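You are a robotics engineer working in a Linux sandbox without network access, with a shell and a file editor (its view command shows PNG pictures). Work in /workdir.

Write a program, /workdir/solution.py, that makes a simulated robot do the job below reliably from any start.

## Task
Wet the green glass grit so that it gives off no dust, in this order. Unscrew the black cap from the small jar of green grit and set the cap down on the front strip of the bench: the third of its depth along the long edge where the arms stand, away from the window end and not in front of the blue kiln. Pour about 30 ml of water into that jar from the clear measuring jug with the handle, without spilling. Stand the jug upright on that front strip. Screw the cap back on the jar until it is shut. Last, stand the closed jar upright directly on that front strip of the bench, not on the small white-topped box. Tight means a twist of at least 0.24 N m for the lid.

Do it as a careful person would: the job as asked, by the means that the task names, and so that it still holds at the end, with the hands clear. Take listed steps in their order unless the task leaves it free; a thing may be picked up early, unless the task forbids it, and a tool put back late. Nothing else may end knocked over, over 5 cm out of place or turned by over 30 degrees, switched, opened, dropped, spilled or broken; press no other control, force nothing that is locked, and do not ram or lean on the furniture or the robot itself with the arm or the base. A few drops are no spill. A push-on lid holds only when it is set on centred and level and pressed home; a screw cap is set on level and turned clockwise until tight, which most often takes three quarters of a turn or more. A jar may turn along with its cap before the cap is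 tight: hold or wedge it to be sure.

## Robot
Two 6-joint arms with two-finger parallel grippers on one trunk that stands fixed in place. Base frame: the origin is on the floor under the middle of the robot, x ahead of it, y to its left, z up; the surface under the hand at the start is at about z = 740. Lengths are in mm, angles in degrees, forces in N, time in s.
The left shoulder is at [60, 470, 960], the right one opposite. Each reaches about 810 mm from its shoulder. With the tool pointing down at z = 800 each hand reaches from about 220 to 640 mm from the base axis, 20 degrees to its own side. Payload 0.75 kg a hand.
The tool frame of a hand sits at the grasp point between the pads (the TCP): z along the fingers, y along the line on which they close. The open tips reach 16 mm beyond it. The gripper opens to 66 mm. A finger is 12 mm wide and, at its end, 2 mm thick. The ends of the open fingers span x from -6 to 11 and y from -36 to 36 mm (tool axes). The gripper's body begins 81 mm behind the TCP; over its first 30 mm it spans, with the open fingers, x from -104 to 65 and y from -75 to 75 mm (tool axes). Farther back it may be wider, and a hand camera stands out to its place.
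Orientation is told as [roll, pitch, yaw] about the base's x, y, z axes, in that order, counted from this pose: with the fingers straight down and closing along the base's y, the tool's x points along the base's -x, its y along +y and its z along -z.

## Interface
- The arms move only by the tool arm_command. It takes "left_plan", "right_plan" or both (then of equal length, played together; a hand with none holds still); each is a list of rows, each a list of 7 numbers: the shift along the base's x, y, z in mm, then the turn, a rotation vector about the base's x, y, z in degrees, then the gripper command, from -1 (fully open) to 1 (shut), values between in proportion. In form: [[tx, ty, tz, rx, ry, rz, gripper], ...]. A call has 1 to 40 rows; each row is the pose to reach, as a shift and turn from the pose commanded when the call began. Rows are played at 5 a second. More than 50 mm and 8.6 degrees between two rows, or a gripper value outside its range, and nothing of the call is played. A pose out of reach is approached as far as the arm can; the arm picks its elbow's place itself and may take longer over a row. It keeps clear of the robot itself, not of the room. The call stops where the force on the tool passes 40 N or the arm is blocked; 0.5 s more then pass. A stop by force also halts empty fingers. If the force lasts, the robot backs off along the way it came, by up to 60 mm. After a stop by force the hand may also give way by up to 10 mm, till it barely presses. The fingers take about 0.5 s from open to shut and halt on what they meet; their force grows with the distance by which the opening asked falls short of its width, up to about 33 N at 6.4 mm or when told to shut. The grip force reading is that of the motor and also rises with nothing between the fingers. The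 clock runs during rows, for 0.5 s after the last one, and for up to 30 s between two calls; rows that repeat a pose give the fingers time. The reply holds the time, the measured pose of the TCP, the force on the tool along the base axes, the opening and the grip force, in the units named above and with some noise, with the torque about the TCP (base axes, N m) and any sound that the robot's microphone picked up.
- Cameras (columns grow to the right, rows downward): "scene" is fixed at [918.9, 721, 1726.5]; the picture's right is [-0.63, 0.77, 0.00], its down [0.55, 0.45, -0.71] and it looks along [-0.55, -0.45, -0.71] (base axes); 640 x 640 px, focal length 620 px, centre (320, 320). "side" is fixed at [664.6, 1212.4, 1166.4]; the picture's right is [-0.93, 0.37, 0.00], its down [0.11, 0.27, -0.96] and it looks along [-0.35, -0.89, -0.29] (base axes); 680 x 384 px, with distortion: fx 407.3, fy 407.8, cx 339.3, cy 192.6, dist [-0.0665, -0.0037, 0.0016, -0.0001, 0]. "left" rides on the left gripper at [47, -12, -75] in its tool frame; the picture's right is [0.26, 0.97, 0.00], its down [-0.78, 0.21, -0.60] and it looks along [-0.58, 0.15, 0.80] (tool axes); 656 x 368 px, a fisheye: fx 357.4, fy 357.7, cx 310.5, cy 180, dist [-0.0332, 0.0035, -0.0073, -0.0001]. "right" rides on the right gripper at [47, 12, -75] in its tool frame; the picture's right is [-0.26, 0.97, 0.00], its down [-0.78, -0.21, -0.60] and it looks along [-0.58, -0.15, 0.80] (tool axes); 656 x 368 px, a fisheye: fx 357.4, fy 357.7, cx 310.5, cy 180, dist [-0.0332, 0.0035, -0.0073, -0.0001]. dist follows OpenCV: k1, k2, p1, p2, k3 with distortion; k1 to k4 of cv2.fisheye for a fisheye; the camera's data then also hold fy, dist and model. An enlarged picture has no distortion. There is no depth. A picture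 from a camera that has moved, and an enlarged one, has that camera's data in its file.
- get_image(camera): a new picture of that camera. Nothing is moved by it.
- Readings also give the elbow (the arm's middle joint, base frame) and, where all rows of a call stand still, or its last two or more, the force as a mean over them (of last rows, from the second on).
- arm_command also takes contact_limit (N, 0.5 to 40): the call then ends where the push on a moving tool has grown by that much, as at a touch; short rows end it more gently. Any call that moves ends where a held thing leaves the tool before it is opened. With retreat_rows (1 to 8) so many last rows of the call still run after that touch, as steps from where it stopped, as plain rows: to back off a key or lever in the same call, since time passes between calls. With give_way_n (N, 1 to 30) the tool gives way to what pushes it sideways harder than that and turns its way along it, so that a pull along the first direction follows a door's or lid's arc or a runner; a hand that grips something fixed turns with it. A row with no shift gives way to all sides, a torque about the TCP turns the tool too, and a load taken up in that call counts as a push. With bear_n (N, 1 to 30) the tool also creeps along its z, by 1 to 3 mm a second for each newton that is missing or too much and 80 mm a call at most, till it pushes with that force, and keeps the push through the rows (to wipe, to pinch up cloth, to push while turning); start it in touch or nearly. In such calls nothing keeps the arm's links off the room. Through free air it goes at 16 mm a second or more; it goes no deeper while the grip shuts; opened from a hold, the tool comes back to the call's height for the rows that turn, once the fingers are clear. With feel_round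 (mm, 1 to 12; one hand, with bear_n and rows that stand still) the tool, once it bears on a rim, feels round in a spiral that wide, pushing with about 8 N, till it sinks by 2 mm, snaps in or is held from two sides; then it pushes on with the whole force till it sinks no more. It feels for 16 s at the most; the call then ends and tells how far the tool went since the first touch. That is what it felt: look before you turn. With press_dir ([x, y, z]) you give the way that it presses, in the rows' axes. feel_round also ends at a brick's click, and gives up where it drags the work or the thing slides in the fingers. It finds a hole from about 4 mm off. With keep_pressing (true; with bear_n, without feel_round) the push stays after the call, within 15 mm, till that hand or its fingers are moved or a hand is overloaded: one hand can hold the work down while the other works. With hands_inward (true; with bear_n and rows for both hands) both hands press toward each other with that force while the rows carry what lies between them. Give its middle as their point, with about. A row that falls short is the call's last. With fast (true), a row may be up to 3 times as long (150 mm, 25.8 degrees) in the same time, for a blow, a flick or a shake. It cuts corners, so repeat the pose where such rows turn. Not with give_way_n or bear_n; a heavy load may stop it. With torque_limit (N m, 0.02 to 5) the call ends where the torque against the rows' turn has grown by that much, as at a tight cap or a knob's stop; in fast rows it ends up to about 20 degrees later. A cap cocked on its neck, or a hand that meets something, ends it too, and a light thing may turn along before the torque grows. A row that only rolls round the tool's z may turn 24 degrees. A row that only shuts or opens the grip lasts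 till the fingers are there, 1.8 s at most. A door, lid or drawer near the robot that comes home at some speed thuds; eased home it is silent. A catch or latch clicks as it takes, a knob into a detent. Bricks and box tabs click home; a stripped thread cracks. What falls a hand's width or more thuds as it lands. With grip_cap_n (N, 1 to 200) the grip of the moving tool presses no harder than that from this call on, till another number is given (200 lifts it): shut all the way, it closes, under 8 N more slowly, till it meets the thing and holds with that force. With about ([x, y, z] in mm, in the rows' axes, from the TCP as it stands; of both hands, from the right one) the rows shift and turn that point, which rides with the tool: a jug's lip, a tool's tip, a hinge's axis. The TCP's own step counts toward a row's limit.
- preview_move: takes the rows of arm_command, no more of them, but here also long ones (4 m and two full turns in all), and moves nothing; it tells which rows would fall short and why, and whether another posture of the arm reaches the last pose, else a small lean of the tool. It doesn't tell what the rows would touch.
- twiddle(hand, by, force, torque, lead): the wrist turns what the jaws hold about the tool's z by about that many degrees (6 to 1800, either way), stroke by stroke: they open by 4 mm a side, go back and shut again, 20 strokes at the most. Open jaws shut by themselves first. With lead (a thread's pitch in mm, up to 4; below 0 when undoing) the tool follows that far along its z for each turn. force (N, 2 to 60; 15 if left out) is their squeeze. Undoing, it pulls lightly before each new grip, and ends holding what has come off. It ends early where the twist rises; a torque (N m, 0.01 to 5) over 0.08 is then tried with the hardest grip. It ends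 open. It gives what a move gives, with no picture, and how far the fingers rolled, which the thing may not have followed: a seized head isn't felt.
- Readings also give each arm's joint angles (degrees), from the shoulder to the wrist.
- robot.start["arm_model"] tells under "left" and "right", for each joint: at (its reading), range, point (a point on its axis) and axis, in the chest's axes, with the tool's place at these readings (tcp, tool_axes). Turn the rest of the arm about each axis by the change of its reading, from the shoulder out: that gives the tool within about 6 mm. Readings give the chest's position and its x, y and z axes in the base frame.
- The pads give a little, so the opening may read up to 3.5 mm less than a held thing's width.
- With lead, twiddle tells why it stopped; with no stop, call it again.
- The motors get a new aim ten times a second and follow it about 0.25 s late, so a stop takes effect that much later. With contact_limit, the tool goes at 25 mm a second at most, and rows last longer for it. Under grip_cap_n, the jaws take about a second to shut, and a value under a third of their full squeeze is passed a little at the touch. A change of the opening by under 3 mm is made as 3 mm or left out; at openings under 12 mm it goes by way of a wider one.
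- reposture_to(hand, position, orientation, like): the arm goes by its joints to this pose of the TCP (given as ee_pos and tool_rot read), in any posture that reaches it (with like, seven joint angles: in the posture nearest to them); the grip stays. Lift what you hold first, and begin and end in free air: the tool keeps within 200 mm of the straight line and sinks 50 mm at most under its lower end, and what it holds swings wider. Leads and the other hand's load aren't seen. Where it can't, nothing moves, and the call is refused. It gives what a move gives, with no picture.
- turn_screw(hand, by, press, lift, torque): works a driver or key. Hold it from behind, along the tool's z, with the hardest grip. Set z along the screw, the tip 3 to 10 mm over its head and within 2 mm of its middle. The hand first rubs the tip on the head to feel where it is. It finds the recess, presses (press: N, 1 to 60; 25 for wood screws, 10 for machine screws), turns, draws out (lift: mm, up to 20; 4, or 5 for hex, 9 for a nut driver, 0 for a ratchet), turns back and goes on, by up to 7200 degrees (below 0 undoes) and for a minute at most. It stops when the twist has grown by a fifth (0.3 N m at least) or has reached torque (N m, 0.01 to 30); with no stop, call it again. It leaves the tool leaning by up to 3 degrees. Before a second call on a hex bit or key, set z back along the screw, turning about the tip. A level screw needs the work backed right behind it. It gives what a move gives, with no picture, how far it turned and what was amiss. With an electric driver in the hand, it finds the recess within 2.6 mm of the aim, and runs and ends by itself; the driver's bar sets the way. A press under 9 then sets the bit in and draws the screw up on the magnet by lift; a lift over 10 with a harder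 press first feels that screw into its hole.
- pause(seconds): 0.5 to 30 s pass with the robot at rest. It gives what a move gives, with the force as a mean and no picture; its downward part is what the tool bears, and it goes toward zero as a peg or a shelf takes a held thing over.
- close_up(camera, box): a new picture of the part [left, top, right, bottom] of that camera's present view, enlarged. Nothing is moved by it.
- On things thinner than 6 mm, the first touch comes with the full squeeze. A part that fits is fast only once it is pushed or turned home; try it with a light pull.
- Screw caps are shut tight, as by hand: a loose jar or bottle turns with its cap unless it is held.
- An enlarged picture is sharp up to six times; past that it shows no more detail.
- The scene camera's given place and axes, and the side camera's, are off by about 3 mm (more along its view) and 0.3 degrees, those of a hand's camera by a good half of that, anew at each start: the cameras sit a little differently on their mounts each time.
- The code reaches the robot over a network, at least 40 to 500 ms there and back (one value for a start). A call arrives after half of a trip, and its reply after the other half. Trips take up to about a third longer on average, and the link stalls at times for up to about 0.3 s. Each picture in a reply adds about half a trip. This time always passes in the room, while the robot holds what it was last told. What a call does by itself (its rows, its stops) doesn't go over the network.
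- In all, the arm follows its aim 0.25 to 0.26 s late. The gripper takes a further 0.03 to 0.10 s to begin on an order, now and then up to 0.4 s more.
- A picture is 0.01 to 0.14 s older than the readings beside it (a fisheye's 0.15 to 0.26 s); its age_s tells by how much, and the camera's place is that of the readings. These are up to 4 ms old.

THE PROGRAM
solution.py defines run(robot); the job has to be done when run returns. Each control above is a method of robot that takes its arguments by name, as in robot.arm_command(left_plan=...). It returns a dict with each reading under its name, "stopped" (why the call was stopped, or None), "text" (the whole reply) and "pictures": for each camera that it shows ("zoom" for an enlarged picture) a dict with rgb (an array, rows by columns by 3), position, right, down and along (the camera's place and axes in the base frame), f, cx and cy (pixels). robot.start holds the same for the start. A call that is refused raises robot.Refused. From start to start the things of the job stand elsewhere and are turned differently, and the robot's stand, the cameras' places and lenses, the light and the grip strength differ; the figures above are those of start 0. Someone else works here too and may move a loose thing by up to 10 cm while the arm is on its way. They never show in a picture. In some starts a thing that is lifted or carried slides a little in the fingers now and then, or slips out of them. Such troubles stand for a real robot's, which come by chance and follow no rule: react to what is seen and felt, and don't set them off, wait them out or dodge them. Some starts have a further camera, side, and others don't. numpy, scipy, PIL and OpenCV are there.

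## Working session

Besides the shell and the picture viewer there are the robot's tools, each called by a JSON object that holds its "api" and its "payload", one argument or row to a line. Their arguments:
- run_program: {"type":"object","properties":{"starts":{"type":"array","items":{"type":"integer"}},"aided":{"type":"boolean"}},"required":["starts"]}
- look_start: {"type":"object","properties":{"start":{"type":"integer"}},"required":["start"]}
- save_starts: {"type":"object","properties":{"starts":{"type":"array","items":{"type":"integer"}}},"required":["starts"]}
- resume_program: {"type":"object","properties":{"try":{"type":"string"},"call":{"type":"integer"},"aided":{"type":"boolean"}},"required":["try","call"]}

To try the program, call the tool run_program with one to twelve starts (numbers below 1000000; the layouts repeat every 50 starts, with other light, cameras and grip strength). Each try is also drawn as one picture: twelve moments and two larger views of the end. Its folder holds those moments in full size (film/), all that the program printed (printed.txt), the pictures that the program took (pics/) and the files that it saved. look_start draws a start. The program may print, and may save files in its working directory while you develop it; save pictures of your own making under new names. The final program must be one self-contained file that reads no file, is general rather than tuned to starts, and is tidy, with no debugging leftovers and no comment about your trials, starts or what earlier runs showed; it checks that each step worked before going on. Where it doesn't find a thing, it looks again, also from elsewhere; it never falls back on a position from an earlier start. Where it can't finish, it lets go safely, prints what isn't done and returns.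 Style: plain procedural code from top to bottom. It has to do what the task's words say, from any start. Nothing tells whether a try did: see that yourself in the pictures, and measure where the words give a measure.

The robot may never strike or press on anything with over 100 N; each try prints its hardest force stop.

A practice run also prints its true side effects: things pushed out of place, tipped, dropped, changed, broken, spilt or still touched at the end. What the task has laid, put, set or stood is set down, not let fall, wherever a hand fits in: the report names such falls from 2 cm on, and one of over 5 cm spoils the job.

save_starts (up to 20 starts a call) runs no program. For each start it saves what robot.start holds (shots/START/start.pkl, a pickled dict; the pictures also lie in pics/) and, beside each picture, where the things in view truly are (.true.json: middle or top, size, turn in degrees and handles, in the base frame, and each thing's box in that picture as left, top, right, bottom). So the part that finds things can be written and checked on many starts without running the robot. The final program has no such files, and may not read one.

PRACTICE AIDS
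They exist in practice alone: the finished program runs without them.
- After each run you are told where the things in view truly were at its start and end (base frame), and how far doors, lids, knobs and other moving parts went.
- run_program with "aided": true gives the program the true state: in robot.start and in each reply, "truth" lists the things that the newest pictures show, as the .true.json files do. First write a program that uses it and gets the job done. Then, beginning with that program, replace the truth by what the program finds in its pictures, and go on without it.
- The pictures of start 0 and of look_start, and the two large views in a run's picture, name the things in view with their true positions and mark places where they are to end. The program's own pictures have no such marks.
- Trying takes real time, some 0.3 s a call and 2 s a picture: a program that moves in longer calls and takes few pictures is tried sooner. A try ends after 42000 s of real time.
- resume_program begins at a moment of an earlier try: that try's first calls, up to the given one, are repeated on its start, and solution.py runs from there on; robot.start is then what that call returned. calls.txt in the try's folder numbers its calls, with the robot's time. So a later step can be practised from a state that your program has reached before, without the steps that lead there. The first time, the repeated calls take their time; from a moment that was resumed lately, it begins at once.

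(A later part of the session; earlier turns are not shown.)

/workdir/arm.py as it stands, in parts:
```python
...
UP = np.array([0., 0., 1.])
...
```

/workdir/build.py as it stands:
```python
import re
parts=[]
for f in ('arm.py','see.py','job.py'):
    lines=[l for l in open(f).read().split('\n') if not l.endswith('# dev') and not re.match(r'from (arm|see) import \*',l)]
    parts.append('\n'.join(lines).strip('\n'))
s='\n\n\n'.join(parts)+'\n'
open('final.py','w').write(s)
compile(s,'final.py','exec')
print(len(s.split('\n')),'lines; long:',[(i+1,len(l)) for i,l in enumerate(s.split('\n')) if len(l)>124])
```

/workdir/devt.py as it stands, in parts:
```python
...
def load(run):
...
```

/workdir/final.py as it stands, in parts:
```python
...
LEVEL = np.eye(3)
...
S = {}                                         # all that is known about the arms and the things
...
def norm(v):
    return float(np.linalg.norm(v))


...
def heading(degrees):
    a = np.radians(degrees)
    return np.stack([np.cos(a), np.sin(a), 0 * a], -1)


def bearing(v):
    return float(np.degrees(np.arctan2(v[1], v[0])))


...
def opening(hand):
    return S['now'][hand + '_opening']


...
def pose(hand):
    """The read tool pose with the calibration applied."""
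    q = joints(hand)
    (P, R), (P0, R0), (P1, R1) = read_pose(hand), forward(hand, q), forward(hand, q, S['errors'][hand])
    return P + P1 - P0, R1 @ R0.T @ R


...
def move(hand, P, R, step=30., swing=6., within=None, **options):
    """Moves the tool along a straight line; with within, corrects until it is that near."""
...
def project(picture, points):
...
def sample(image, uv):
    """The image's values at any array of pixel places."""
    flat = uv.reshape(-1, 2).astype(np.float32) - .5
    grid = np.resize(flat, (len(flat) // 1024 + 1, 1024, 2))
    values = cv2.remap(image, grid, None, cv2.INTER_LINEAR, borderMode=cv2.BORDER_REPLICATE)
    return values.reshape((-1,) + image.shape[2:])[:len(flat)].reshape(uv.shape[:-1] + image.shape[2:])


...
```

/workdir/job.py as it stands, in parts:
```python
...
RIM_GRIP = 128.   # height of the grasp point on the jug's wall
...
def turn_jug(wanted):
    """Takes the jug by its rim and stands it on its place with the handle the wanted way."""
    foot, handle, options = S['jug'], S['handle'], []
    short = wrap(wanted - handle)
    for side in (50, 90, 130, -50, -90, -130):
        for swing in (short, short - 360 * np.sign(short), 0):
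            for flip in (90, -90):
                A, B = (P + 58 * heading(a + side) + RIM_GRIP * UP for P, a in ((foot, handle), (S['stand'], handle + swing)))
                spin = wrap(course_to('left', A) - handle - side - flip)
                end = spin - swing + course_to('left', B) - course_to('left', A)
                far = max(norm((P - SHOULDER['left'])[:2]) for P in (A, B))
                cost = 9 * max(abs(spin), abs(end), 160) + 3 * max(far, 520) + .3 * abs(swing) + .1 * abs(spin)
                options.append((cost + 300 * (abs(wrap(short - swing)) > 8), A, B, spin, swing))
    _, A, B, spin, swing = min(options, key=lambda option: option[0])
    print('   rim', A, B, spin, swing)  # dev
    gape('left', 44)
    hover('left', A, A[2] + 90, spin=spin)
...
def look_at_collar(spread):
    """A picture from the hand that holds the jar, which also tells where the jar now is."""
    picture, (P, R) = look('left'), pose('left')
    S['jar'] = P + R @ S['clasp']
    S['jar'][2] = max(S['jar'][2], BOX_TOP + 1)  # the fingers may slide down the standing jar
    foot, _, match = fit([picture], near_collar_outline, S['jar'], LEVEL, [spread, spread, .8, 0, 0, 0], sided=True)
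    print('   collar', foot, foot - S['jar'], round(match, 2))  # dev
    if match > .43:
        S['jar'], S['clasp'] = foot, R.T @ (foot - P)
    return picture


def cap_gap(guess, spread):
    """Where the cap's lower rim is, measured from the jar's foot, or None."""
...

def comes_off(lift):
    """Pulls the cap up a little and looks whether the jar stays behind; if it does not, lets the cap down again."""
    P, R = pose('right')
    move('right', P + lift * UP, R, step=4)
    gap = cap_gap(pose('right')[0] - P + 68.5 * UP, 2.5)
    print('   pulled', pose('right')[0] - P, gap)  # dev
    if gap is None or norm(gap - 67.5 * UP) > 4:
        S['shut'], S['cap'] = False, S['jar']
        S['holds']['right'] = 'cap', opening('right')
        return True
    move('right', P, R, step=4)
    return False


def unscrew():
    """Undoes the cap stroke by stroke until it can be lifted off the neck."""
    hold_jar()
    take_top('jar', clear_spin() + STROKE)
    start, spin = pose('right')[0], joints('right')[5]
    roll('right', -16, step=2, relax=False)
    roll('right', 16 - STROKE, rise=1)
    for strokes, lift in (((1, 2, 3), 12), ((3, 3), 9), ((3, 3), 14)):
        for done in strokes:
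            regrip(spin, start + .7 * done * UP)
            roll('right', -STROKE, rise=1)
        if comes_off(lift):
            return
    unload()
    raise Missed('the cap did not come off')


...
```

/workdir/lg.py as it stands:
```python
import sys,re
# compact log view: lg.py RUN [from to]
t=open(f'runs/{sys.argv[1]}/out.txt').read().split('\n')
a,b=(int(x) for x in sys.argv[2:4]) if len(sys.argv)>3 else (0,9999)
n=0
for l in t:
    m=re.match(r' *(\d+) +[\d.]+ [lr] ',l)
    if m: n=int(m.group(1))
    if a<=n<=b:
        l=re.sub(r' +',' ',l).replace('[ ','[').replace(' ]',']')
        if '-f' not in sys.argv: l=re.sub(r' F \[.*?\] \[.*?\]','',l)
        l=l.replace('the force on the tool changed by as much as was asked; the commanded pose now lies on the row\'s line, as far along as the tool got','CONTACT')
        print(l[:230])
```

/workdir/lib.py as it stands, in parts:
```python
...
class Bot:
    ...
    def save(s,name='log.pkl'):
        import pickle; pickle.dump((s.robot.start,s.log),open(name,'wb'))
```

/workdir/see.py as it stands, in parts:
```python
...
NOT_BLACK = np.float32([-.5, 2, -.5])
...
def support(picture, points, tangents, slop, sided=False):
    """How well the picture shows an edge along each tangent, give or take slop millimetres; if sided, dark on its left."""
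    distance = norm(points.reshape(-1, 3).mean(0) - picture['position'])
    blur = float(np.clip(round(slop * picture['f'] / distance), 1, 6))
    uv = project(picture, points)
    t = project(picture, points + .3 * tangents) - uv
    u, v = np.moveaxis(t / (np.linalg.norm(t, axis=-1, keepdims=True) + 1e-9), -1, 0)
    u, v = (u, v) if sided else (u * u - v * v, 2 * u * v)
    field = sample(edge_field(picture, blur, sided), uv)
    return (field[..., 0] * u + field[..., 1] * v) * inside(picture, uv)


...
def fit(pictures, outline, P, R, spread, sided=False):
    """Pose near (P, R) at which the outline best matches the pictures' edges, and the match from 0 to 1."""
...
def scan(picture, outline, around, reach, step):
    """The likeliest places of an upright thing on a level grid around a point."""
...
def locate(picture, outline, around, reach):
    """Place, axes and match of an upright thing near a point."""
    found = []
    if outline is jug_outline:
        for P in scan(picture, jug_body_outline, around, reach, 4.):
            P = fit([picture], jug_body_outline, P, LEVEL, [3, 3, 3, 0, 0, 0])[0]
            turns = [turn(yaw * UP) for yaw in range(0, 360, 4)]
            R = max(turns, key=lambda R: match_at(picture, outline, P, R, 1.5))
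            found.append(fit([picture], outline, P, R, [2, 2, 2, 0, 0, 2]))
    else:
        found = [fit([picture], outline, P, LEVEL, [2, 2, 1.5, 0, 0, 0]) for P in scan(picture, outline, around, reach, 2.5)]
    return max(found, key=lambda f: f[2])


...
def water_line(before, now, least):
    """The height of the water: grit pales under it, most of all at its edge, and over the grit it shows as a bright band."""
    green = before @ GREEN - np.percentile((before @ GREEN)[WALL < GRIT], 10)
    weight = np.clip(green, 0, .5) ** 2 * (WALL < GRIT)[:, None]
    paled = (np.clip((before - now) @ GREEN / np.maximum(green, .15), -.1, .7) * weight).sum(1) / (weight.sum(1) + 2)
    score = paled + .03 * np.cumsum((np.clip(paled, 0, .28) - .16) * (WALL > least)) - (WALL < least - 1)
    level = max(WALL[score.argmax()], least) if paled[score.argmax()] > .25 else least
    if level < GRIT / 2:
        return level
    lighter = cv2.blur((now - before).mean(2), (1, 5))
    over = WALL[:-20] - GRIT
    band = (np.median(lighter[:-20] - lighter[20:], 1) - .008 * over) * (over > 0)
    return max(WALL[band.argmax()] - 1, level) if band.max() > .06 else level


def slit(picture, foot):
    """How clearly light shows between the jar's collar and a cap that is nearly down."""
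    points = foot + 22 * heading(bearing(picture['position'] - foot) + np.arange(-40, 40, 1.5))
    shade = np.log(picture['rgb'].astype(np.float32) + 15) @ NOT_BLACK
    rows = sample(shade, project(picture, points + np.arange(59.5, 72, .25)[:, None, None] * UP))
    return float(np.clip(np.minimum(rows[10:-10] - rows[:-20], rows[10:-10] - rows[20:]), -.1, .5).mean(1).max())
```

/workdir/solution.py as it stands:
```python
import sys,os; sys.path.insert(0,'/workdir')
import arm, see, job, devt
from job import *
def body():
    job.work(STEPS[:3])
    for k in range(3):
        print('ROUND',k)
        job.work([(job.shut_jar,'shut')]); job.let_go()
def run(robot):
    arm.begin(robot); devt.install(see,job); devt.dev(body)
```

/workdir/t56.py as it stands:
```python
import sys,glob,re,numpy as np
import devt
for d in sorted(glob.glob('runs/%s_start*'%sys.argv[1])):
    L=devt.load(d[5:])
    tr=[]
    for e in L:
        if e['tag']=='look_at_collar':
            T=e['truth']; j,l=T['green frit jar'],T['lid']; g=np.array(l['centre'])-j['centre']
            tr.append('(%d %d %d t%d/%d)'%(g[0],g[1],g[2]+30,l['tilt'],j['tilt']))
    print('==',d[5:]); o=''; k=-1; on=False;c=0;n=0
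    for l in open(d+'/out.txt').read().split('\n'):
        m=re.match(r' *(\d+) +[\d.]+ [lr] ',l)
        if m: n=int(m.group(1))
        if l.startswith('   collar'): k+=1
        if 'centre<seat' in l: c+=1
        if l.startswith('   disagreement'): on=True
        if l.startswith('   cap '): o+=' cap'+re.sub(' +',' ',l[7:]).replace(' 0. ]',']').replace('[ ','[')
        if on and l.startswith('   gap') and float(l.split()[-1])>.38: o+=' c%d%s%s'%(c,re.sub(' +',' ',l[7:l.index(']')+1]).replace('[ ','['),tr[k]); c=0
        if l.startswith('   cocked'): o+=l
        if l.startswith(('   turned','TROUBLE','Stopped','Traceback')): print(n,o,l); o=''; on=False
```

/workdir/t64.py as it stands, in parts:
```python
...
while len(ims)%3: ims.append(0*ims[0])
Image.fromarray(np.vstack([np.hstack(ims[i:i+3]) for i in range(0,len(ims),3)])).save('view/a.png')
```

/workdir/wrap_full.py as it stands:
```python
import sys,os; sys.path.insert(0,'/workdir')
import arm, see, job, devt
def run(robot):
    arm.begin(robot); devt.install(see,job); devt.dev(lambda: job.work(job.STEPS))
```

```bash
cd /workdir; python3 t56.py 038 | cut -c1-300; grep -n -E "pulled|TROUBLE|ROUND" runs/038_start64/out.txt
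```

```text
== 038_start104
163  cap[-2.7 -0.] 0.79 c0[2.8 0.4 79.2](3 0 77 t1/0) c6[0.4 1. 77.4](1 0 74 t0/0) c6[0.5 0.7 76.3](1 -1 72 t0/0) c2[-0.9 2.1 72.7](-1 1 69 t1/0) c0[0.2 0.8 68.5](0 0 66 t1/1) c0[0.2 0.1 67.2](1 1 66 t2/2)    turned 271 slit -0.02
293  cap[-3.6 1.8] 0.8 c0[1.5 4.7 78.3](1 3 76 t1/0) c2[0.9 0.6 77.3](1 -2 75 t0/0) c3[1.4 1.1 76. ](1 -1 73 t1/0) c2[-1.3 3. 74.5](-1 1 71 t1/0) c6[0.4 2. 72.7](0 -1 69 t1/0) c0[-0.1 2.4 70.1](1 -1 67 t2/1) c0[-0.1 0.3 67.6](1 0 66 t2/2)    turned 269 slit 0.08
422  cap[-2.1 -0.6] 0.77 c0[4.1 0.8 77.4](4 1 75 t0/0) c2[-0.2 1.6 77.9](0 0 76 t1/0) c6[0.1 -0.1 75.9](0 -1 73 t1/0) c4[-0.3 2.1 71.2](0 1 68 t1/1) c0[-0.1 1.5 69.4](0 0 66 t1/1) c0[-0.4 0.8 68.2](1 1 65 t2/2)    turned 268 slit -0.01
== 038_start107
143  cap[-3.3 0.7] 0.8 c0[1.9 1.7 78.7](2 -1 76 t1/0) c6[-0.3 1.1 76.8](0 -2 73 t1/0) c3[0.7 -0. 76.4](0 -3 73 t1/0) c5[-0.6 2.7 70.8](0 1 66 t1/1) c0[-0.8 1.2 68.8](1 1 66 t1/1)    turned 266 slit 0.01
265  cap[-3.7 0.9] 0.8 c0[0.3 1.9 80.6](1 0 78 t1/0) c5[0.1 1.4 75.9](1 -1 72 t1/0) c6[-0.1 2.5 70.4](1 0 67 t1/1) c0[-0.4 0.7 68.3](1 0 65 t1/1)    turned 264 slit 0.02
391  cap[-4. 0.9] 0.83 c0[1.2 5.9 80.6](1 5 78 t1/0) c2[0.6 0.2 76.6](1 -2 73 t1/0) c0[0.6 0.1 76.6](1 -3 73 t1/0) c6[0.1 1.5 68.9](-1 1 66 t1/1) c0[-1. 1.4 68.9](0 2 66 t3/2)    turned 265 slit 0.02
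== 038_start112
141  cap[-2.7 0.1] 0.83 c0[1.1 2. 75.6](1 2 74 t0/0) c6[-0.7 0.1 73.8](-1 0 72 t1/0) c2[0.2 -0.2 72.4](0 0 71 t1/0) c0[-0. 0.7 68.7](0 0 67 t1/1) c0[-0.2 0.6 67.8](0 0 66 t2/1)    turned 261 slit 0.14
262  cap[-3.7 0.3] 0.82 c0[-2.3 2.3 77.6](-3 2 76 t0/0) c6[0.5 0.1 73.7](0 0 72 t0/0) c1[-0. -0.1 70.5](0 0 68 t1/0) c0[0.2 -0.3 67.5](0 1 66 t1/1) c0[-0.8 1.3 69. ](0 1 65 t2/1)    turned 264 slit 0.06
385  cap[-1.9 -0.6] 0.81 c0[-0.3 -0.1 77.9](0 -1 76 t0/0) c1[-0. 0.4 76.3](0 -1 74 t0/0) c0[-0. -0.2 75.2](0 -2 73 t0/0) c6[-1. 1.4 73.3](0 -1 70 t1/0) c0[-0.3 2.4 70. ](0 1 67 t1/1) c0[-0.1 0.4 67.4](1 1 65 t2/2)    turned 264 slit 0.09
== 038_start64
146  cap[-2.3 0.2] 0.81 c0[0.8 4.2 83.3](1 3 81 t0/0) c2[0.3 0.9 80.5](1 -1 77 t1/0) c3[1.1 0.9 76.6](1 -2 73 t1/0) c6[-0.2 2.9 71. ](0 1 67 t1/1) c0[-0.8 1.5 69.1](1 1 66 t2/2)    turned 285 slit -0.02
277  cap[-1.5 -0.4] 0.8 c0[-0.1 3.1 82.9](0 2 81 t0/0) c6[2.1 2.2 77.6](2 0 75 t0/0) c2[-0.2 0.2 75.9](0 -2 73 t1/0) c6[-0.5 2.5 71.9](-1 1 69 t1/1) c0[-0. -0.3 68. ](0 1 66 t1/1) c0[-0.3 0.7 68.2](0 1 65 t2/1)    turned 268 slit 0.04
378  cap[-0.5 -1.2] 0.81 c0[1.4 1.7 81.1](2 1 79 t0/0) c2[-0.6 0.8 76.4](0 -2 73 t2/0) c6[0.3 0.8 76.4](1 -2 73 t2/0) c3[-1.2 2.8 72.7](-1 0 69 t1/0) c0[-0. 2.3 69.9](0 1 66 t1/1) c0[-2.4 3.6 65.2](0 1 66 t3/3) TROUBLE shut_jar the thread did not take
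446  TROUBLE shut_jar the jar is nowhere to be seen
462  Stopped. Not done: shut.
== 038_start67
143  cap[-1.8 0.1] 0.83 c0[2.5 3.4 82.4](2 2 80 t0/0) c1[0.6 1.3 78.2](0 -1 75 t1/0) c3[0.7 1.1 71.9](1 -1 68 t2/0) c0[0.2 2.1 69.8](0 1 67 t1/1) c0[-0.4 1.1 68.5](1 1 66 t2/2)    turned 277 slit 0.03
269  cap[-3.5 2.8] 0.81 c0[2.3 3.3 79.9](2 3 78 t0/0) c1[0.5 1.2 76.6](0 0 74 t1/0) c2[0.1 -0.1 75.5](0 -1 73 t1/0) c6[0.1 1.5 69.4](0 0 67 t1/1) c0[-0.2 0.5 67.7](-1 1 66 t2/2)    turned 267 slit 0.01
400  cap[-3.2 0.6] 0.83 c0[3.8 4.6 80.4](4 3 78 t0/0) c2[0.1 0.4 76.6](0 -2 73 t2/0) c0[0.1 0.4 76.5](0 -2 73 t2/0) c3[-0.2 2.4 76. ](-1 0 72 t1/3) c6[0.2 3.3 70.7](0 0 66 t1/1) c0[-0.2 0.5 67.8](-1 0 66 t1/1)    turned 268 slit -0.03
== 038_start81
154  cap[-2.6 1.] 0.8 c0[-0.4 1.2 79.7](0 2 79 t0/0) c6[-0.2 1.5 76.5](0 2 75 t0/0) c2[-0.1 -0.2 70.8](0 0 69 t1/0) c0[0.2 -0.1 67.6](0 0 66 t1/1) c0[1.2 0.1 67.5](1 0 65 t1/1)    turned 265 slit 0.11
271  cap[-2.4 -0.9] 0.81 c0[0. 0.1 77.9](0 0 76 t1/0) c3[1.1 0.4 74.5](1 1 73 t1/0) c1[-0.7 -0.6 71.3](-1 0 69 t0/0) c0[-0. 0.2 68.3](0 0 66 t1/0) c0[-0. 0.7 68.2](1 0 66 t1/1)    turned 270 slit 0.0
397  cap[-2.7 -0.3] 0.82 c0[1.4 0.4 81.5](1 2 80 t1/0) c6[1.8 3.2 79.7](2 4 79 t1/0) c1[0. 1.6 74.2](0 1 72 t1/0) c2[-0.2 -0.1 72.1](0 -1 70 t2/0) c0[0.1 0.3 68.1](0 0 67 t1/1) c0[0.2 1.1 67.9](1 0 65 t2/2)    turned 270 slit -0.01
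104:   pulled [-0.4 -0.3  8. ] [ 0.2  0.6 76.4]
127:ROUND 0
220:   pulled [ 0.3 -1.   3.7] [-0.8  1.5 69.1]
309:ROUND 1
379:   pulled [-0.7 -0.7  8.4] [ 0.4  2.  77.4]
505:   pulled [-0.7 -1.2  2.7] [-0.3  0.7 68.2]
585:ROUND 2
657:   pulled [-0.8 -0.4  9.9] [-0.1  1.5 78.7]
777:   pulled [ 0.2 -0.8  2.8] [-2.4  3.6 65.2]
778:TROUBLE shut_jar the thread did not take
865:TROUBLE shut_jar the jar is nowhere to be seen
```

```bash
cd /workdir
cat > t68.py <<'E'
import sys,glob,re,numpy as np,pickle
import devt
num=lambda s:np.array([float(x) for x in re.findall(r'-?\d+\.?\d*',s)])
rows=[]
for d in sorted(glob.glob('runs/03[4-9]_start*')+glob.glob('runs/04*_start*')):
    L=[e for e in devt.load(d[5:]) if e['tag']=='look_at_collar']; k=-1; last=''
    for l in open(d+'/out.txt').read().split('\n'):
        m=re.match(r' *(\d+) +[\d.]+ [lr] (\S+)',l)
        if m: last=m.group(2)
        if l.startswith('   collar'):
            k+=1; col=num(l); e=L[k]; T=e['truth']
            if 'lid' not in T or 'green frit jar' not in T: continue
            j,c=T['green frit jar'],T['lid']; g=np.array(c['centre'])-j['centre']+[0,0,30]
            guess=col[:3]-col[3:6]; guess[2]=max(guess[2],807)
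            if np.linalg.norm(g[:2])<15: rows.append(dict(run=d[5:],call=e['call'],after=last,true=g,cm=col[6],tilt=c['tilt'],fit=col[:3],guess=guess,
                             picture={k:v for k,v in e['picture'].items() if not isinstance(k,tuple)}))
pickle.dump(rows,open('collarlooks.pkl','wb')); print(len(rows))
E
python3 t68.py; python3 lg.py 038_start64 373 392 -f | cut -c1-190
cat > t69.py <<'E'
import pickle,numpy as np,cv2
from see import *
from PIL import Image
R=pickle.load(open('collarlooks.pkl','rb'))
P=[r for r in R if 'comes_off' in r['after']]; print(len(P))
ims=[]
for r in sorted(P,key=lambda r:r['true'][2]):
    p,foot=r['picture'],r['guess']
    pts=foot+22*heading(bearing(p['position']-foot)+np.arange(-45,45,1.5))
    im=sample(p['rgb'],project(p,pts+np.arange(88,50,-.33)[:,None,None]*UP)).copy()
    im=np.clip((im/255.)**.7*255,0,255).astype(np.uint8)
    cv2.putText(im,'%d'%r['true'][2],(2,12),0,.4,(255,255,0)); ims.append(np.pad(im,((1,1),(1,1),(0,0))))
while len(ims)%18: ims.append(0*ims[0])
Image.fromarray(np.vstack([np.hstack(ims[i:i+18]) for i in range(0,len(ims),18)])).save('view/a.png')
E
python3 t69.py
```

```text
630
374 701.4 r sink<seat_cap [379.4 -142.2 891.] q [45.4 27.5 83.8 1.9 71.9 -128.6] F [-4.2, -6.8, 5.4] [0.19, -0.29, -0.04] o 41.9
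 left [378.9 -145.3 841.7] [-3.5, 3.8, 0.3] 49.7
 true jar [381, -138, 843, -95, 1] lid [381, -137, 879, 72, 1]
 collar [380.3 -144.4 806.7] [0.1 0.8 -0.3] 0.63
 gap [-0. 2.3 69.9] guess [-1.8 0.9 69.4] 0.52
376 709.2 r roll<screw_down [378.2 -140.7 889.8] q [45.5 27.7 83.7 1.8 71.8 -38.9] F [-1.8, -5.4, -0.6] [0.51, -0.42, 0.05] o 41.9
 left [376.8 -146.6 842.1] [-2.7, 1.4, 0.3] 49.7
 true jar [379, -139, 843, -95, 2] lid [379, -138, 879, -17, 2] box [380, -147, 773, -90, 0]
377 710.6 r unload<screw_down [378.3 -140.7 889.8] q [45.5 27.7 83.7 1.8 71.8 -38.9] F [-3.4, -3.6, -1.0] [0.23, -0.14, -0.04] o 41.9
 left [376.9 -146.6 842.1] [-2.6, 0.2, 0.1] 49.4
378 712.9 r move<comes_off [378.5 -141.5 892.6] q [45.5 27.6 83.2 1.6 72.7 -38.9] F [-0.9, -2.8, -8.0] [0.59, -0.51, 0.03] o 41.9
 left [377.2 -147.4 844.7] [-2.7, 0.2, -0.1] 49.4
 true jar [379, -140, 846, -95, 3] lid [379, -139, 881, -17, 3]
 collar [380.8 -148.8 811.8] [2.3 -2. 2.] 0.43
 gap [3.7 -6. 68.7] guess [0.2 -0.8 71.3] 0.16
 gap [-2.4 3.6 65.2] guess [0.2 -0.8 71.3] 0.52
 pulled [0.2 -0.8 2.8] [-2.4 3.6 65.2]
TROUBLE shut_jar the thread did not take
While shut: the thread did not take.
380 715.4 r move<shift [379.3 -146.9 917.3] q [45.2 27.6 78.5 1. 80.5 -38.9] F [4.1, -0.9, -23.8] [0.7, -0.64, -0.04] o 41.9
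 left [376.9 -153.3 868.8] [-4.8, 3.1, 9.9] 49.4
 true jar [379, -146, 871, -95, 3] lid [380, -144, 906, -18, 3]
381 716.8 r move<park_cap [377.9 -151.1 921.3] q [44.6 26.1 80.1 1.9 79.7 -38.9] F [-12.0, -13.2, -3.6] [0.35, -0.08, -0.04] o 41.9
 left [375.4 -155.5 872.4] [0.4, -0.2, 0.3] 49.4
 >> ['stopped in row 3 (right hand): the force on the tool passed its limit at 40 N (the readings are from after the stop); the commanded pose is now the measured one']
 true jar [377, -148, 875, -95, 2] lid [378, -148, 910, -19, 2]
382 719.2 r move<set_down [371. -202. 867.5] q [39.4 19.7 101.5 3.9 59. -38.1] F [-6.1, -9.9, -4.0] [0.28, -0.22, -0.05] o 22.1
 left [364.7 -159.1 857.6] [2.7, -3.6, -0.6] 47.5
 >> ['stopped in row 7 (right hand): the force on the tool passed its limit at 40 N (the readings are from after the stop) (hand on the other arm); the commanded pose is now the measured one
 true jar [372, -157, 840, -143, 72] lid [385, -188, 852, -5, 71]
383 728.4 r move<lower [384.6 -301.2 766.4] q [26.6 26.3 115.9 3.1 38.1 -39.4] F [3.7, 2.4, 5.9] [-0.12, 0.4, -0.07] o 0.0
 left [362.5 -161.6 866.8] [-0.5, -0.4, 4.0] 0.0
 true jar [369, -151, 831, -140, 91] lid [392, -178, 830, 42, 91]
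While letting go: the cap slipped out of the right hand.
384 730.3 l fingers<withdraw [362.3 -161.7 865.6] q [68.7 49.8 77.7 34.5 -25.3 152.2] F [0.7, -2.7, 4.3] [0.21, 0.28, -0.13] o 65.9
 true jar [367, -152, 832, -139, 90] lid [390, -179, 832, 40, 90]
385 732.8 l move<withdraw [324.2 -110.6 881.3] q [71. 38.5 96.3 32.7 -31.1 156.1] F [4.4, -13.3, -4.0] [0.31, 0.29, -0.1] o 65.9
386 735.1 r move<rise [389.7 -301.8 936.8] q [26.3 7.4 104.9 2.5 68. -37.9] F [0.5, -0.3, -9.1] [0.27, -0.31, -0.11] o 0.0
387 736.7 r reposture<go [331.2 -330.2 1036.7] q [26.4 -7.5 103.1 2.4 87.1 -0.7] F [1.5, -1.2, -8.3] [0.2, -0.32, 0.02] o 0.0
388 738.5 l move<rise [323.1 -110.9 996.9] q [71.1 25.4 93.1 61.3 -19.7 125.1] F [-0.1, -1.3, -6.7] [-0.08, -0.26, 0.26] o 65.9
389 741.7 l reposture<go [332.5 327.1 1041.7] q [27.2 -9.9 104.4 -1.3 85.1 4.] F [12.5, -7.5, 2.8] [-0.27, -0.29, 0.03] o 65.9
390 744.0 r fingers<gape [331. -329.7 1039.3] q [26.6 -7.8 102.9 2.3 87.3 -0.3] F [-0.4, -0.6, -2.2] [0.16, -0.36, -0.05] o 65.9
391 745.4 r reposture<go [282.1 -250.8 1060.6] q [43.6 -7.6 98.6 2.4 90.3 -0.8] F [-8.8, -8.1, -8.4] [0.16, -0.4, -0.02] o 65.9
 capped 0.19 0.23
93
```

View /workdir/view/a.png

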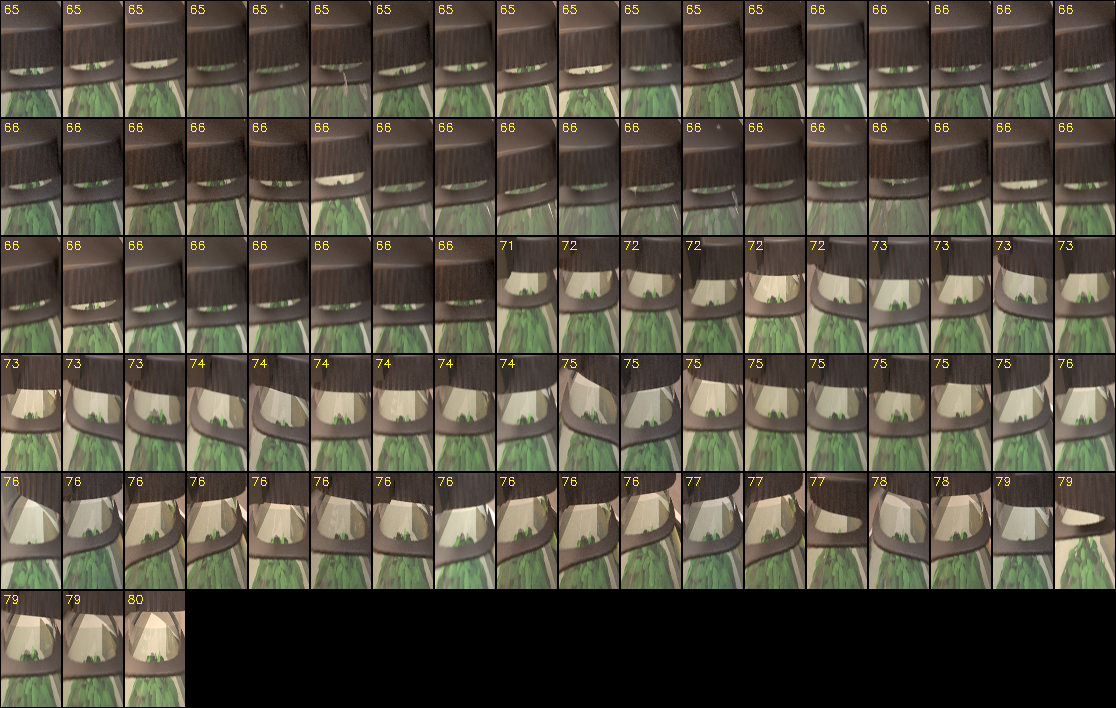

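```bash
cd /workdir; cat > t70.py <<'E'
import pickle,numpy as np,cv2
from see import *
np.set_printoptions(precision=1,suppress=True,linewidth=250)
R=pickle.load(open('collarlooks.pkl','rb'))
def window(picture, foot, thr, top):
    points = foot + 22 * heading(bearing(picture['position'] - foot) + np.arange(-30, 30, 1.5))
    shade = np.log(picture['rgb'].astype(np.float32) + 15) @ NOT_BLACK
    rows = sample(shade, project(picture, points + np.arange(52, top, .25)[:, None, None] * UP))
    rows=cv2.blur(rows,(3,3))
    banks = np.maximum(np.minimum.accumulate(rows), np.minimum.accumulate(rows[::-1])[::-1])
    return float((rows - banks > thr).sum(0).mean() / 4)
for thr,top in ((.25,92),(.35,92),(.45,92),(.35,100)):
  print(thr,top)
  for name,sel in (('pull',lambda r:'comes_off' in r['after']),('other',lambda r:'comes_off' not in r['after'])):
    for a,b in ((60,64.9),(65,66.9),(67,69),(69.1,71),(71.1,74),(74.1,80),(80.1,90)):
        A=[r for r in R if sel(r) and a<=r['true'][2]<=b]
        if A:
            w=np.array([window(r['picture'],r['guess'],thr,top) for r in A]); o=np.argsort(w)
            print('  ',name,a,b,len(A),w[o][:4],np.median(w).round(1),w[o][-4:])
E
python3 t70.py
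```

```text
0.25 92
   pull 65 66.9 44 [4.7 5.  5.1 5.1] 7.6 [ 9.3  9.3 10.8 11.3]
   pull 69.1 71 1 [10.7] 10.7 [10.7]
   pull 71.1 74 18 [12.  12.2 13.  13.5] 15.2 [15.7 16.1 16.9 18.1]
   pull 74.1 80 30 [11.2 14.  14.2 14.8] 18.3 [20.5 21.2 21.3 22.7]
   other 60 64.9 78 [2.4 2.6 2.7 2.8] 4.2 [6.4 7.  7.4 7.6]
   other 65 66.9 43 [5.5 5.7 5.8 5.9] 7.3 [ 8.4  8.9  9.1 10.6]
   other 67 69 92 [6.1 6.2 6.2 6.2] 8.9 [12.7 12.8 13.3 13.8]
   other 69.1 71 36 [9.2 9.7 9.8 9.8] 11.9 [14.  14.5 14.6 15.7]
   other 71.1 74 113 [ 9.6 10.1 10.6 11.5] 15.0 [18.  18.1 18.2 19. ]
   other 74.1 80 138 [13.9 14.3 14.7 14.8] 18.8 [22.3 22.6 23.1 24.1]
   other 80.1 90 37 [18.9 19.3 19.9 20.1] 22.3 [24.1 24.1 24.4 24.5]
0.35 92
   pull 65 66.9 44 [2.8 3.1 3.2 3.2] 4.5 [5.8 5.8 6.7 7.1]
   pull 69.1 71 1 [8.6] 8.6 [8.6]
   pull 71.1 74 18 [ 9.9 10.2 11.1 11.1] 12.8 [13.8 14.2 14.2 15.8]
   pull 74.1 80 30 [ 9.5 11.  11.8 12.6] 16.3 [18.8 19.1 19.7 21.5]
   other 60 64.9 78 [0.9 0.9 1.2 1.3] 2.1 [3.4 4.  4.4 4.9]
   other 65 66.9 43 [3.4 3.7 3.8 4. ] 4.6 [5.8 6.  7.1 7.3]
   other 67 69 92 [3.8 3.8 3.8 3.8] 6.5 [10.7 11.2 11.4 11.6]
   other 69.1 71 36 [7.3 7.7 7.8 7.8] 9.5 [11.6 12.1 12.9 15.2]
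   other 71.1 74 113 [8.  8.1 8.8 9.2] 12.8 [16.6 17.  17.1 17.4]
   other 74.1 80 138 [12.  12.1 12.7 13.1] 17.0 [20.4 20.8 21.1 22.7]
   other 80.1 90 37 [17.2 17.7 18.2 18.2] 20.5 [21.9 22.1 22.9 23.6]
0.45 92
   pull 65 66.9 44 [1.9 2.  2.  2.2] 2.8 [3.6 3.7 4.  4. ]
   pull 69.1 71 1 [7.7] 7.7 [7.7]
   pull 71.1 74 18 [ 8.4  8.9  9.9 10. ] 10.9 [12.2 12.4 12.6 13.5]
   pull 74.1 80 30 [ 7.9  9.2 10.5 11.1] 14.3 [16.8 17.3 17.8 19.3]
   other 60 64.9 78 [0.4 0.4 0.5 0.5] 1.0 [2.  2.  2.3 3. ]
   other 65 66.9 43 [2.4 2.4 2.5 2.6] 3.3 [4.2 4.3 4.9 5. ]
   other 67 69 92 [2.4 2.5 2.6 2.8] 4.9 [ 8.6  9.1  9.2 10.5]
   other 69.1 71 36 [6.4 6.4 6.6 6.7] 7.9 [ 9.5  9.7 11.2 13.5]
   other 71.1 74 113 [7.2 7.5 7.6 7.8] 11.3 [14.6 14.9 15.2 15.6]
   other 74.1 80 138 [11.  11.  11.2 11.4] 15.1 [18.7 18.7 19.4 21.2]
   other 80.1 90 37 [15.3 16.3 16.5 16.5] 18.7 [20.2 20.3 21.4 22.5]
0.35 100
   pull 65 66.9 44 [3.2 3.4 3.5 3.9] 5.3 [7.  7.  8.3 8.5]
   pull 69.1 71 1 [9.5] 9.5 [9.5]
   pull 71.1 74 18 [10.6 11.1 11.1 11.3] 13.2 [14.3 14.4 14.8 15.9]
   pull 74.1 80 30 [ 9.8 12.3 12.7 13. ] 16.3 [18.9 19.1 19.7 21.5]
   other 60 64.9 78 [2.4 2.5 2.6 2.7] 4.1 [ 7.2  7.7  8.4 11.7]
   other 65 66.9 43 [4.9 5.2 5.5 5.7] 6.7 [ 8.2  8.4  8.9 10.5]
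   other 67 69 92 [5.  5.2 5.3 5.3] 8.0 [11.9 12.7 12.7 13. ]
   other 69.1 71 36 [8.3 8.6 8.8 8.9] 10.3 [13.2 13.2 13.2 16.3]
   other 71.1 74 113 [8.5 8.6 9.3 9.3] 13.4 [17.3 17.5 17.6 18.2]
   other 74.1 80 138 [12.  13.4 13.4 13.5] 17.1 [20.4 20.8 21.1 22.7]
   other 80.1 90 37 [17.3 17.7 18.2 18.3] 20.5 [22.1 22.2 22.9 23.6]
```

```bash
cd /workdir; sed -i 's/for thr,top in .*/for thr,top in ((.5,90),(.6,90),(.7,90)):/' t70.py; python3 t70.py | grep -v -E "80.1|67 69|60 64"
```

```text
0.5 90
   pull 65 66.9 44 [1.5 1.6 1.6 1.8] 2.3 [2.8 2.9 3.5 3.5]
   pull 69.1 71 1 [7.4] 7.4 [7.4]
   pull 71.1 74 18 [7.9 8.6 9.2 9.4] 10.3 [11.4 11.9 11.9 12.5]
   pull 74.1 80 30 [ 7.2  8.4  9.7 10.3] 13.6 [16.4 16.7 16.8 18.4]
   other 65 66.9 43 [1.8 1.9 2.1 2.2] 2.8 [3.7 3.8 4.  4.3]
   other 69.1 71 36 [5.9 6.  6.  6.2] 7.4 [ 8.8  8.9 10.5 12.2]
   other 71.1 74 113 [6.6 7.1 7.2 7.4] 10.7 [13.9 14.6 14.6 14.9]
0.6 90
   pull 65 66.9 44 [1.  1.1 1.2 1.2] 1.6 [2.1 2.5 2.6 3. ]
   pull 69.1 71 1 [6.8] 6.8 [6.8]
   pull 71.1 74 18 [7.4 8.1 8.4 8.6] 9.6 [10.2 10.4 10.9 11. ]
   pull 74.1 80 30 [5.3 7.5 9.  9.3] 12.5 [14.9 15.  15.3 16.9]
   other 65 66.9 43 [1.3 1.4 1.7 1.7] 2.3 [3.2 3.4 3.5 3.8]
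   other 69.1 71 36 [5.5 5.5 5.6 5.6] 6.8 [ 8.1  8.1  9.5 10.4]
   other 71.1 74 113 [5.8 6.1 6.3 6.3] 9.8 [12.5 13.  13.2 13.2]
0.7 90
   pull 65 66.9 44 [0.6 0.7 0.8 0.8] 1.2 [1.9 2.2 2.3 2.7]
   pull 69.1 71 1 [6.2] 6.2 [6.2]
   pull 71.1 74 18 [7.  7.6 7.9 7.9] 9.0 [ 9.5  9.8  9.8 10.1]
   pull 74.1 80 30 [4.6 6.6 8.4 8.6] 11.7 [13.6 13.8 14.4 15.5]
   other 65 66.9 43 [1.  1.1 1.2 1.3] 1.8 [2.9 3.  3.3 3.6]
   other 69.1 71 36 [4.3 4.5 4.7 5. ] 6.1 [7.5 7.7 8.7 9.7]
   other 71.1 74 113 [4.6 5.3 5.6 5.7] 9.1 [12.1 12.4 12.7 12.8]
```

```bash
cd /workdir; python3 - <<'E'
s=open('see.py').read()
a=s.index('def slit(')
s=s[:a]+'''def neck_shades(picture, foot, low, high, half):
    """How light the near side of the jar's top is, in rows a quarter of a millimetre apart."""
    points = foot + 22 * heading(bearing(picture['position'] - foot) + np.arange(-half, half, 1.5))
    shade = np.log(picture['rgb'].astype(np.float32) + 15) @ NOT_BLACK
    return sample(shade, project(picture, points + np.arange(low, high, .25)[:, None, None] * UP))


def slit(picture, foot):
    """How clearly light shows between the jar's collar and a cap that is nearly down."""
    rows = neck_shades(picture, foot, 59.5, 72, 40)
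    return float(np.clip(np.minimum(rows[10:-10] - rows[:-20], rows[10:-10] - rows[20:]), -.1, .5).mean(1).max())


def bare_neck(picture, foot):
    """The height of the light band between the jar's dark collar and the dark cap."""
    rows = cv2.blur(neck_shades(picture, foot, 52, 90, 30), (3, 3))
    banks = np.maximum(np.minimum.accumulate(rows), np.minimum.accumulate(rows[::-1])[::-1])
    return float((rows - banks > .5).sum(0).mean() / 4)
'''
s=s.replace('''        found = [fit([picture], outline, P, LEVEL, [2, 2, 1.5, 0, 0, 0]) for P in scan(picture, outline, around, reach, 2.5)]
''','''        for P in scan(picture, outline, around, reach, 2.5):
            found.append(fit([picture], outline, P, LEVEL, [2, 2, 1.5, 0, 0, 0]))
''').replace("grit pales under it, most of all at its edge, and over the grit it shows as a bright band.","grit pales under it, most at its edge, and over the grit it shows as a bright band.")
open('see.py','w').write(s)
s=open('job.py').read()
a=s.index('def comes_off('); b=s.index('def unscrew(')
s=s[:a]+'''def comes_off(lift):
    """Pulls the cap up, then farther if the neck shows; lets it down again unless the jar stays behind."""
    (P, R), steady = pose('right'), pose('left')[0]
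    move('right', P + lift * UP, R, step=4)
    cap_gap(pose('right')[0] - P + 68.5 * UP, 2.5)
    print('   pulled', pose('right')[0] - P, round(bare_neck(S['view']['left'], S['jar']), 1))  # dev
    if bare_neck(S['view']['left'], S['jar']) > 5.3:
        move('right', P + 36 * UP, R, step=8, relax=False)
        if (pose('left')[0] - steady)[2] < 10:
            S['shut'], S['cap'] = False, S['jar']
            S['holds']['right'] = 'cap', opening('right')
            return True
    move('right', P, R, step=4)
    return False


'''+s[b:]
s=s.replace("    if match > .43:\n","    if match > .47:\n")
s=s.replace('''                A, B = (P + 58 * heading(a + side) + RIM_GRIP * UP for P, a in ((foot, handle), (S['stand'], handle + swing)))
''','''                A = foot + 58 * heading(handle + side) + RIM_GRIP * UP
                B = S['stand'] + 58 * heading(handle + swing + side) + RIM_GRIP * UP
''')
open('job.py','w').write(s)
E
python3 build.py; python3 - <<'E'
import sys; sys.path.insert(0,'/workdir')
import pickle,numpy as np
from see import *
R=pickle.load(open('/workdir/collarlooks.pkl','rb'))
P=[r for r in R if 'comes_off' in r['after']]
for key in('guess','fit'):
    w=np.array([bare_neck(r['picture'],r[key]) for r in P]); on=np.array([r['true'][2]<68 for r in P]); print(key,w[on].max(),np.sort(w[~on])[:4])
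E
grep -h "   collar" runs/03[78]_start*/out.txt | sed 's/[][]/ /g' | awk '$NF>.40 && $NF<.5' | head -30
```

```text
1492 lines; long: []
guess 3.50625 [7.1875  7.40625 7.9125  8.4    ]
fit 3.55625 [6.7375  8.3     8.45625 8.64375]
   collar   425.5 -197.   807.6   -2.6  1.9 -0.1  0.46
   collar  425.5 -94.7 806.3   -0.5 -1.  -1.2  0.43
   collar   384.5 -102.   808.7   -0.1  1.   0.3  0.48
   collar  327.4 -97.9 808.9   -2.   2.6  0.5  0.49
   collar   383.4 -202.1  806.6    0.4  0.4 -1.4  0.47
   collar   322.3 -204.3  810.    -2.8  4.1  2.   0.49
   collar   429.1 -198.5  807.1   -1.5  0.1  0.1  0.42
   collar  425.4 -90.8 806.4    0.3  0.1 -0.8  0.41
   collar   386.  -102.8  808.8   -0.   0.1  0.1  0.46
   collar   380.8 -148.8  811.8    2.3 -2.   2.   0.43
   collar   331.6 -195.6  807.    -0.5  0.8 -0.   0.42
   collar   330.5 -193.1  809.2   -0.1  1.4 -0.6  0.42
```

```bash
cd /workdir; sed -i 's/    if match > .47:/    if match > .45:/' job.py; python3 build.py; cp wrap_full.py solution.py; rm -f runs/0[0-2]*_start*/log.stream runs/03[0-3]_start*/log.stream; df -h /workdir | tail -1
```

```text
1492 lines; long: []
/dev/vda        252G   23G   59G  28% /
```

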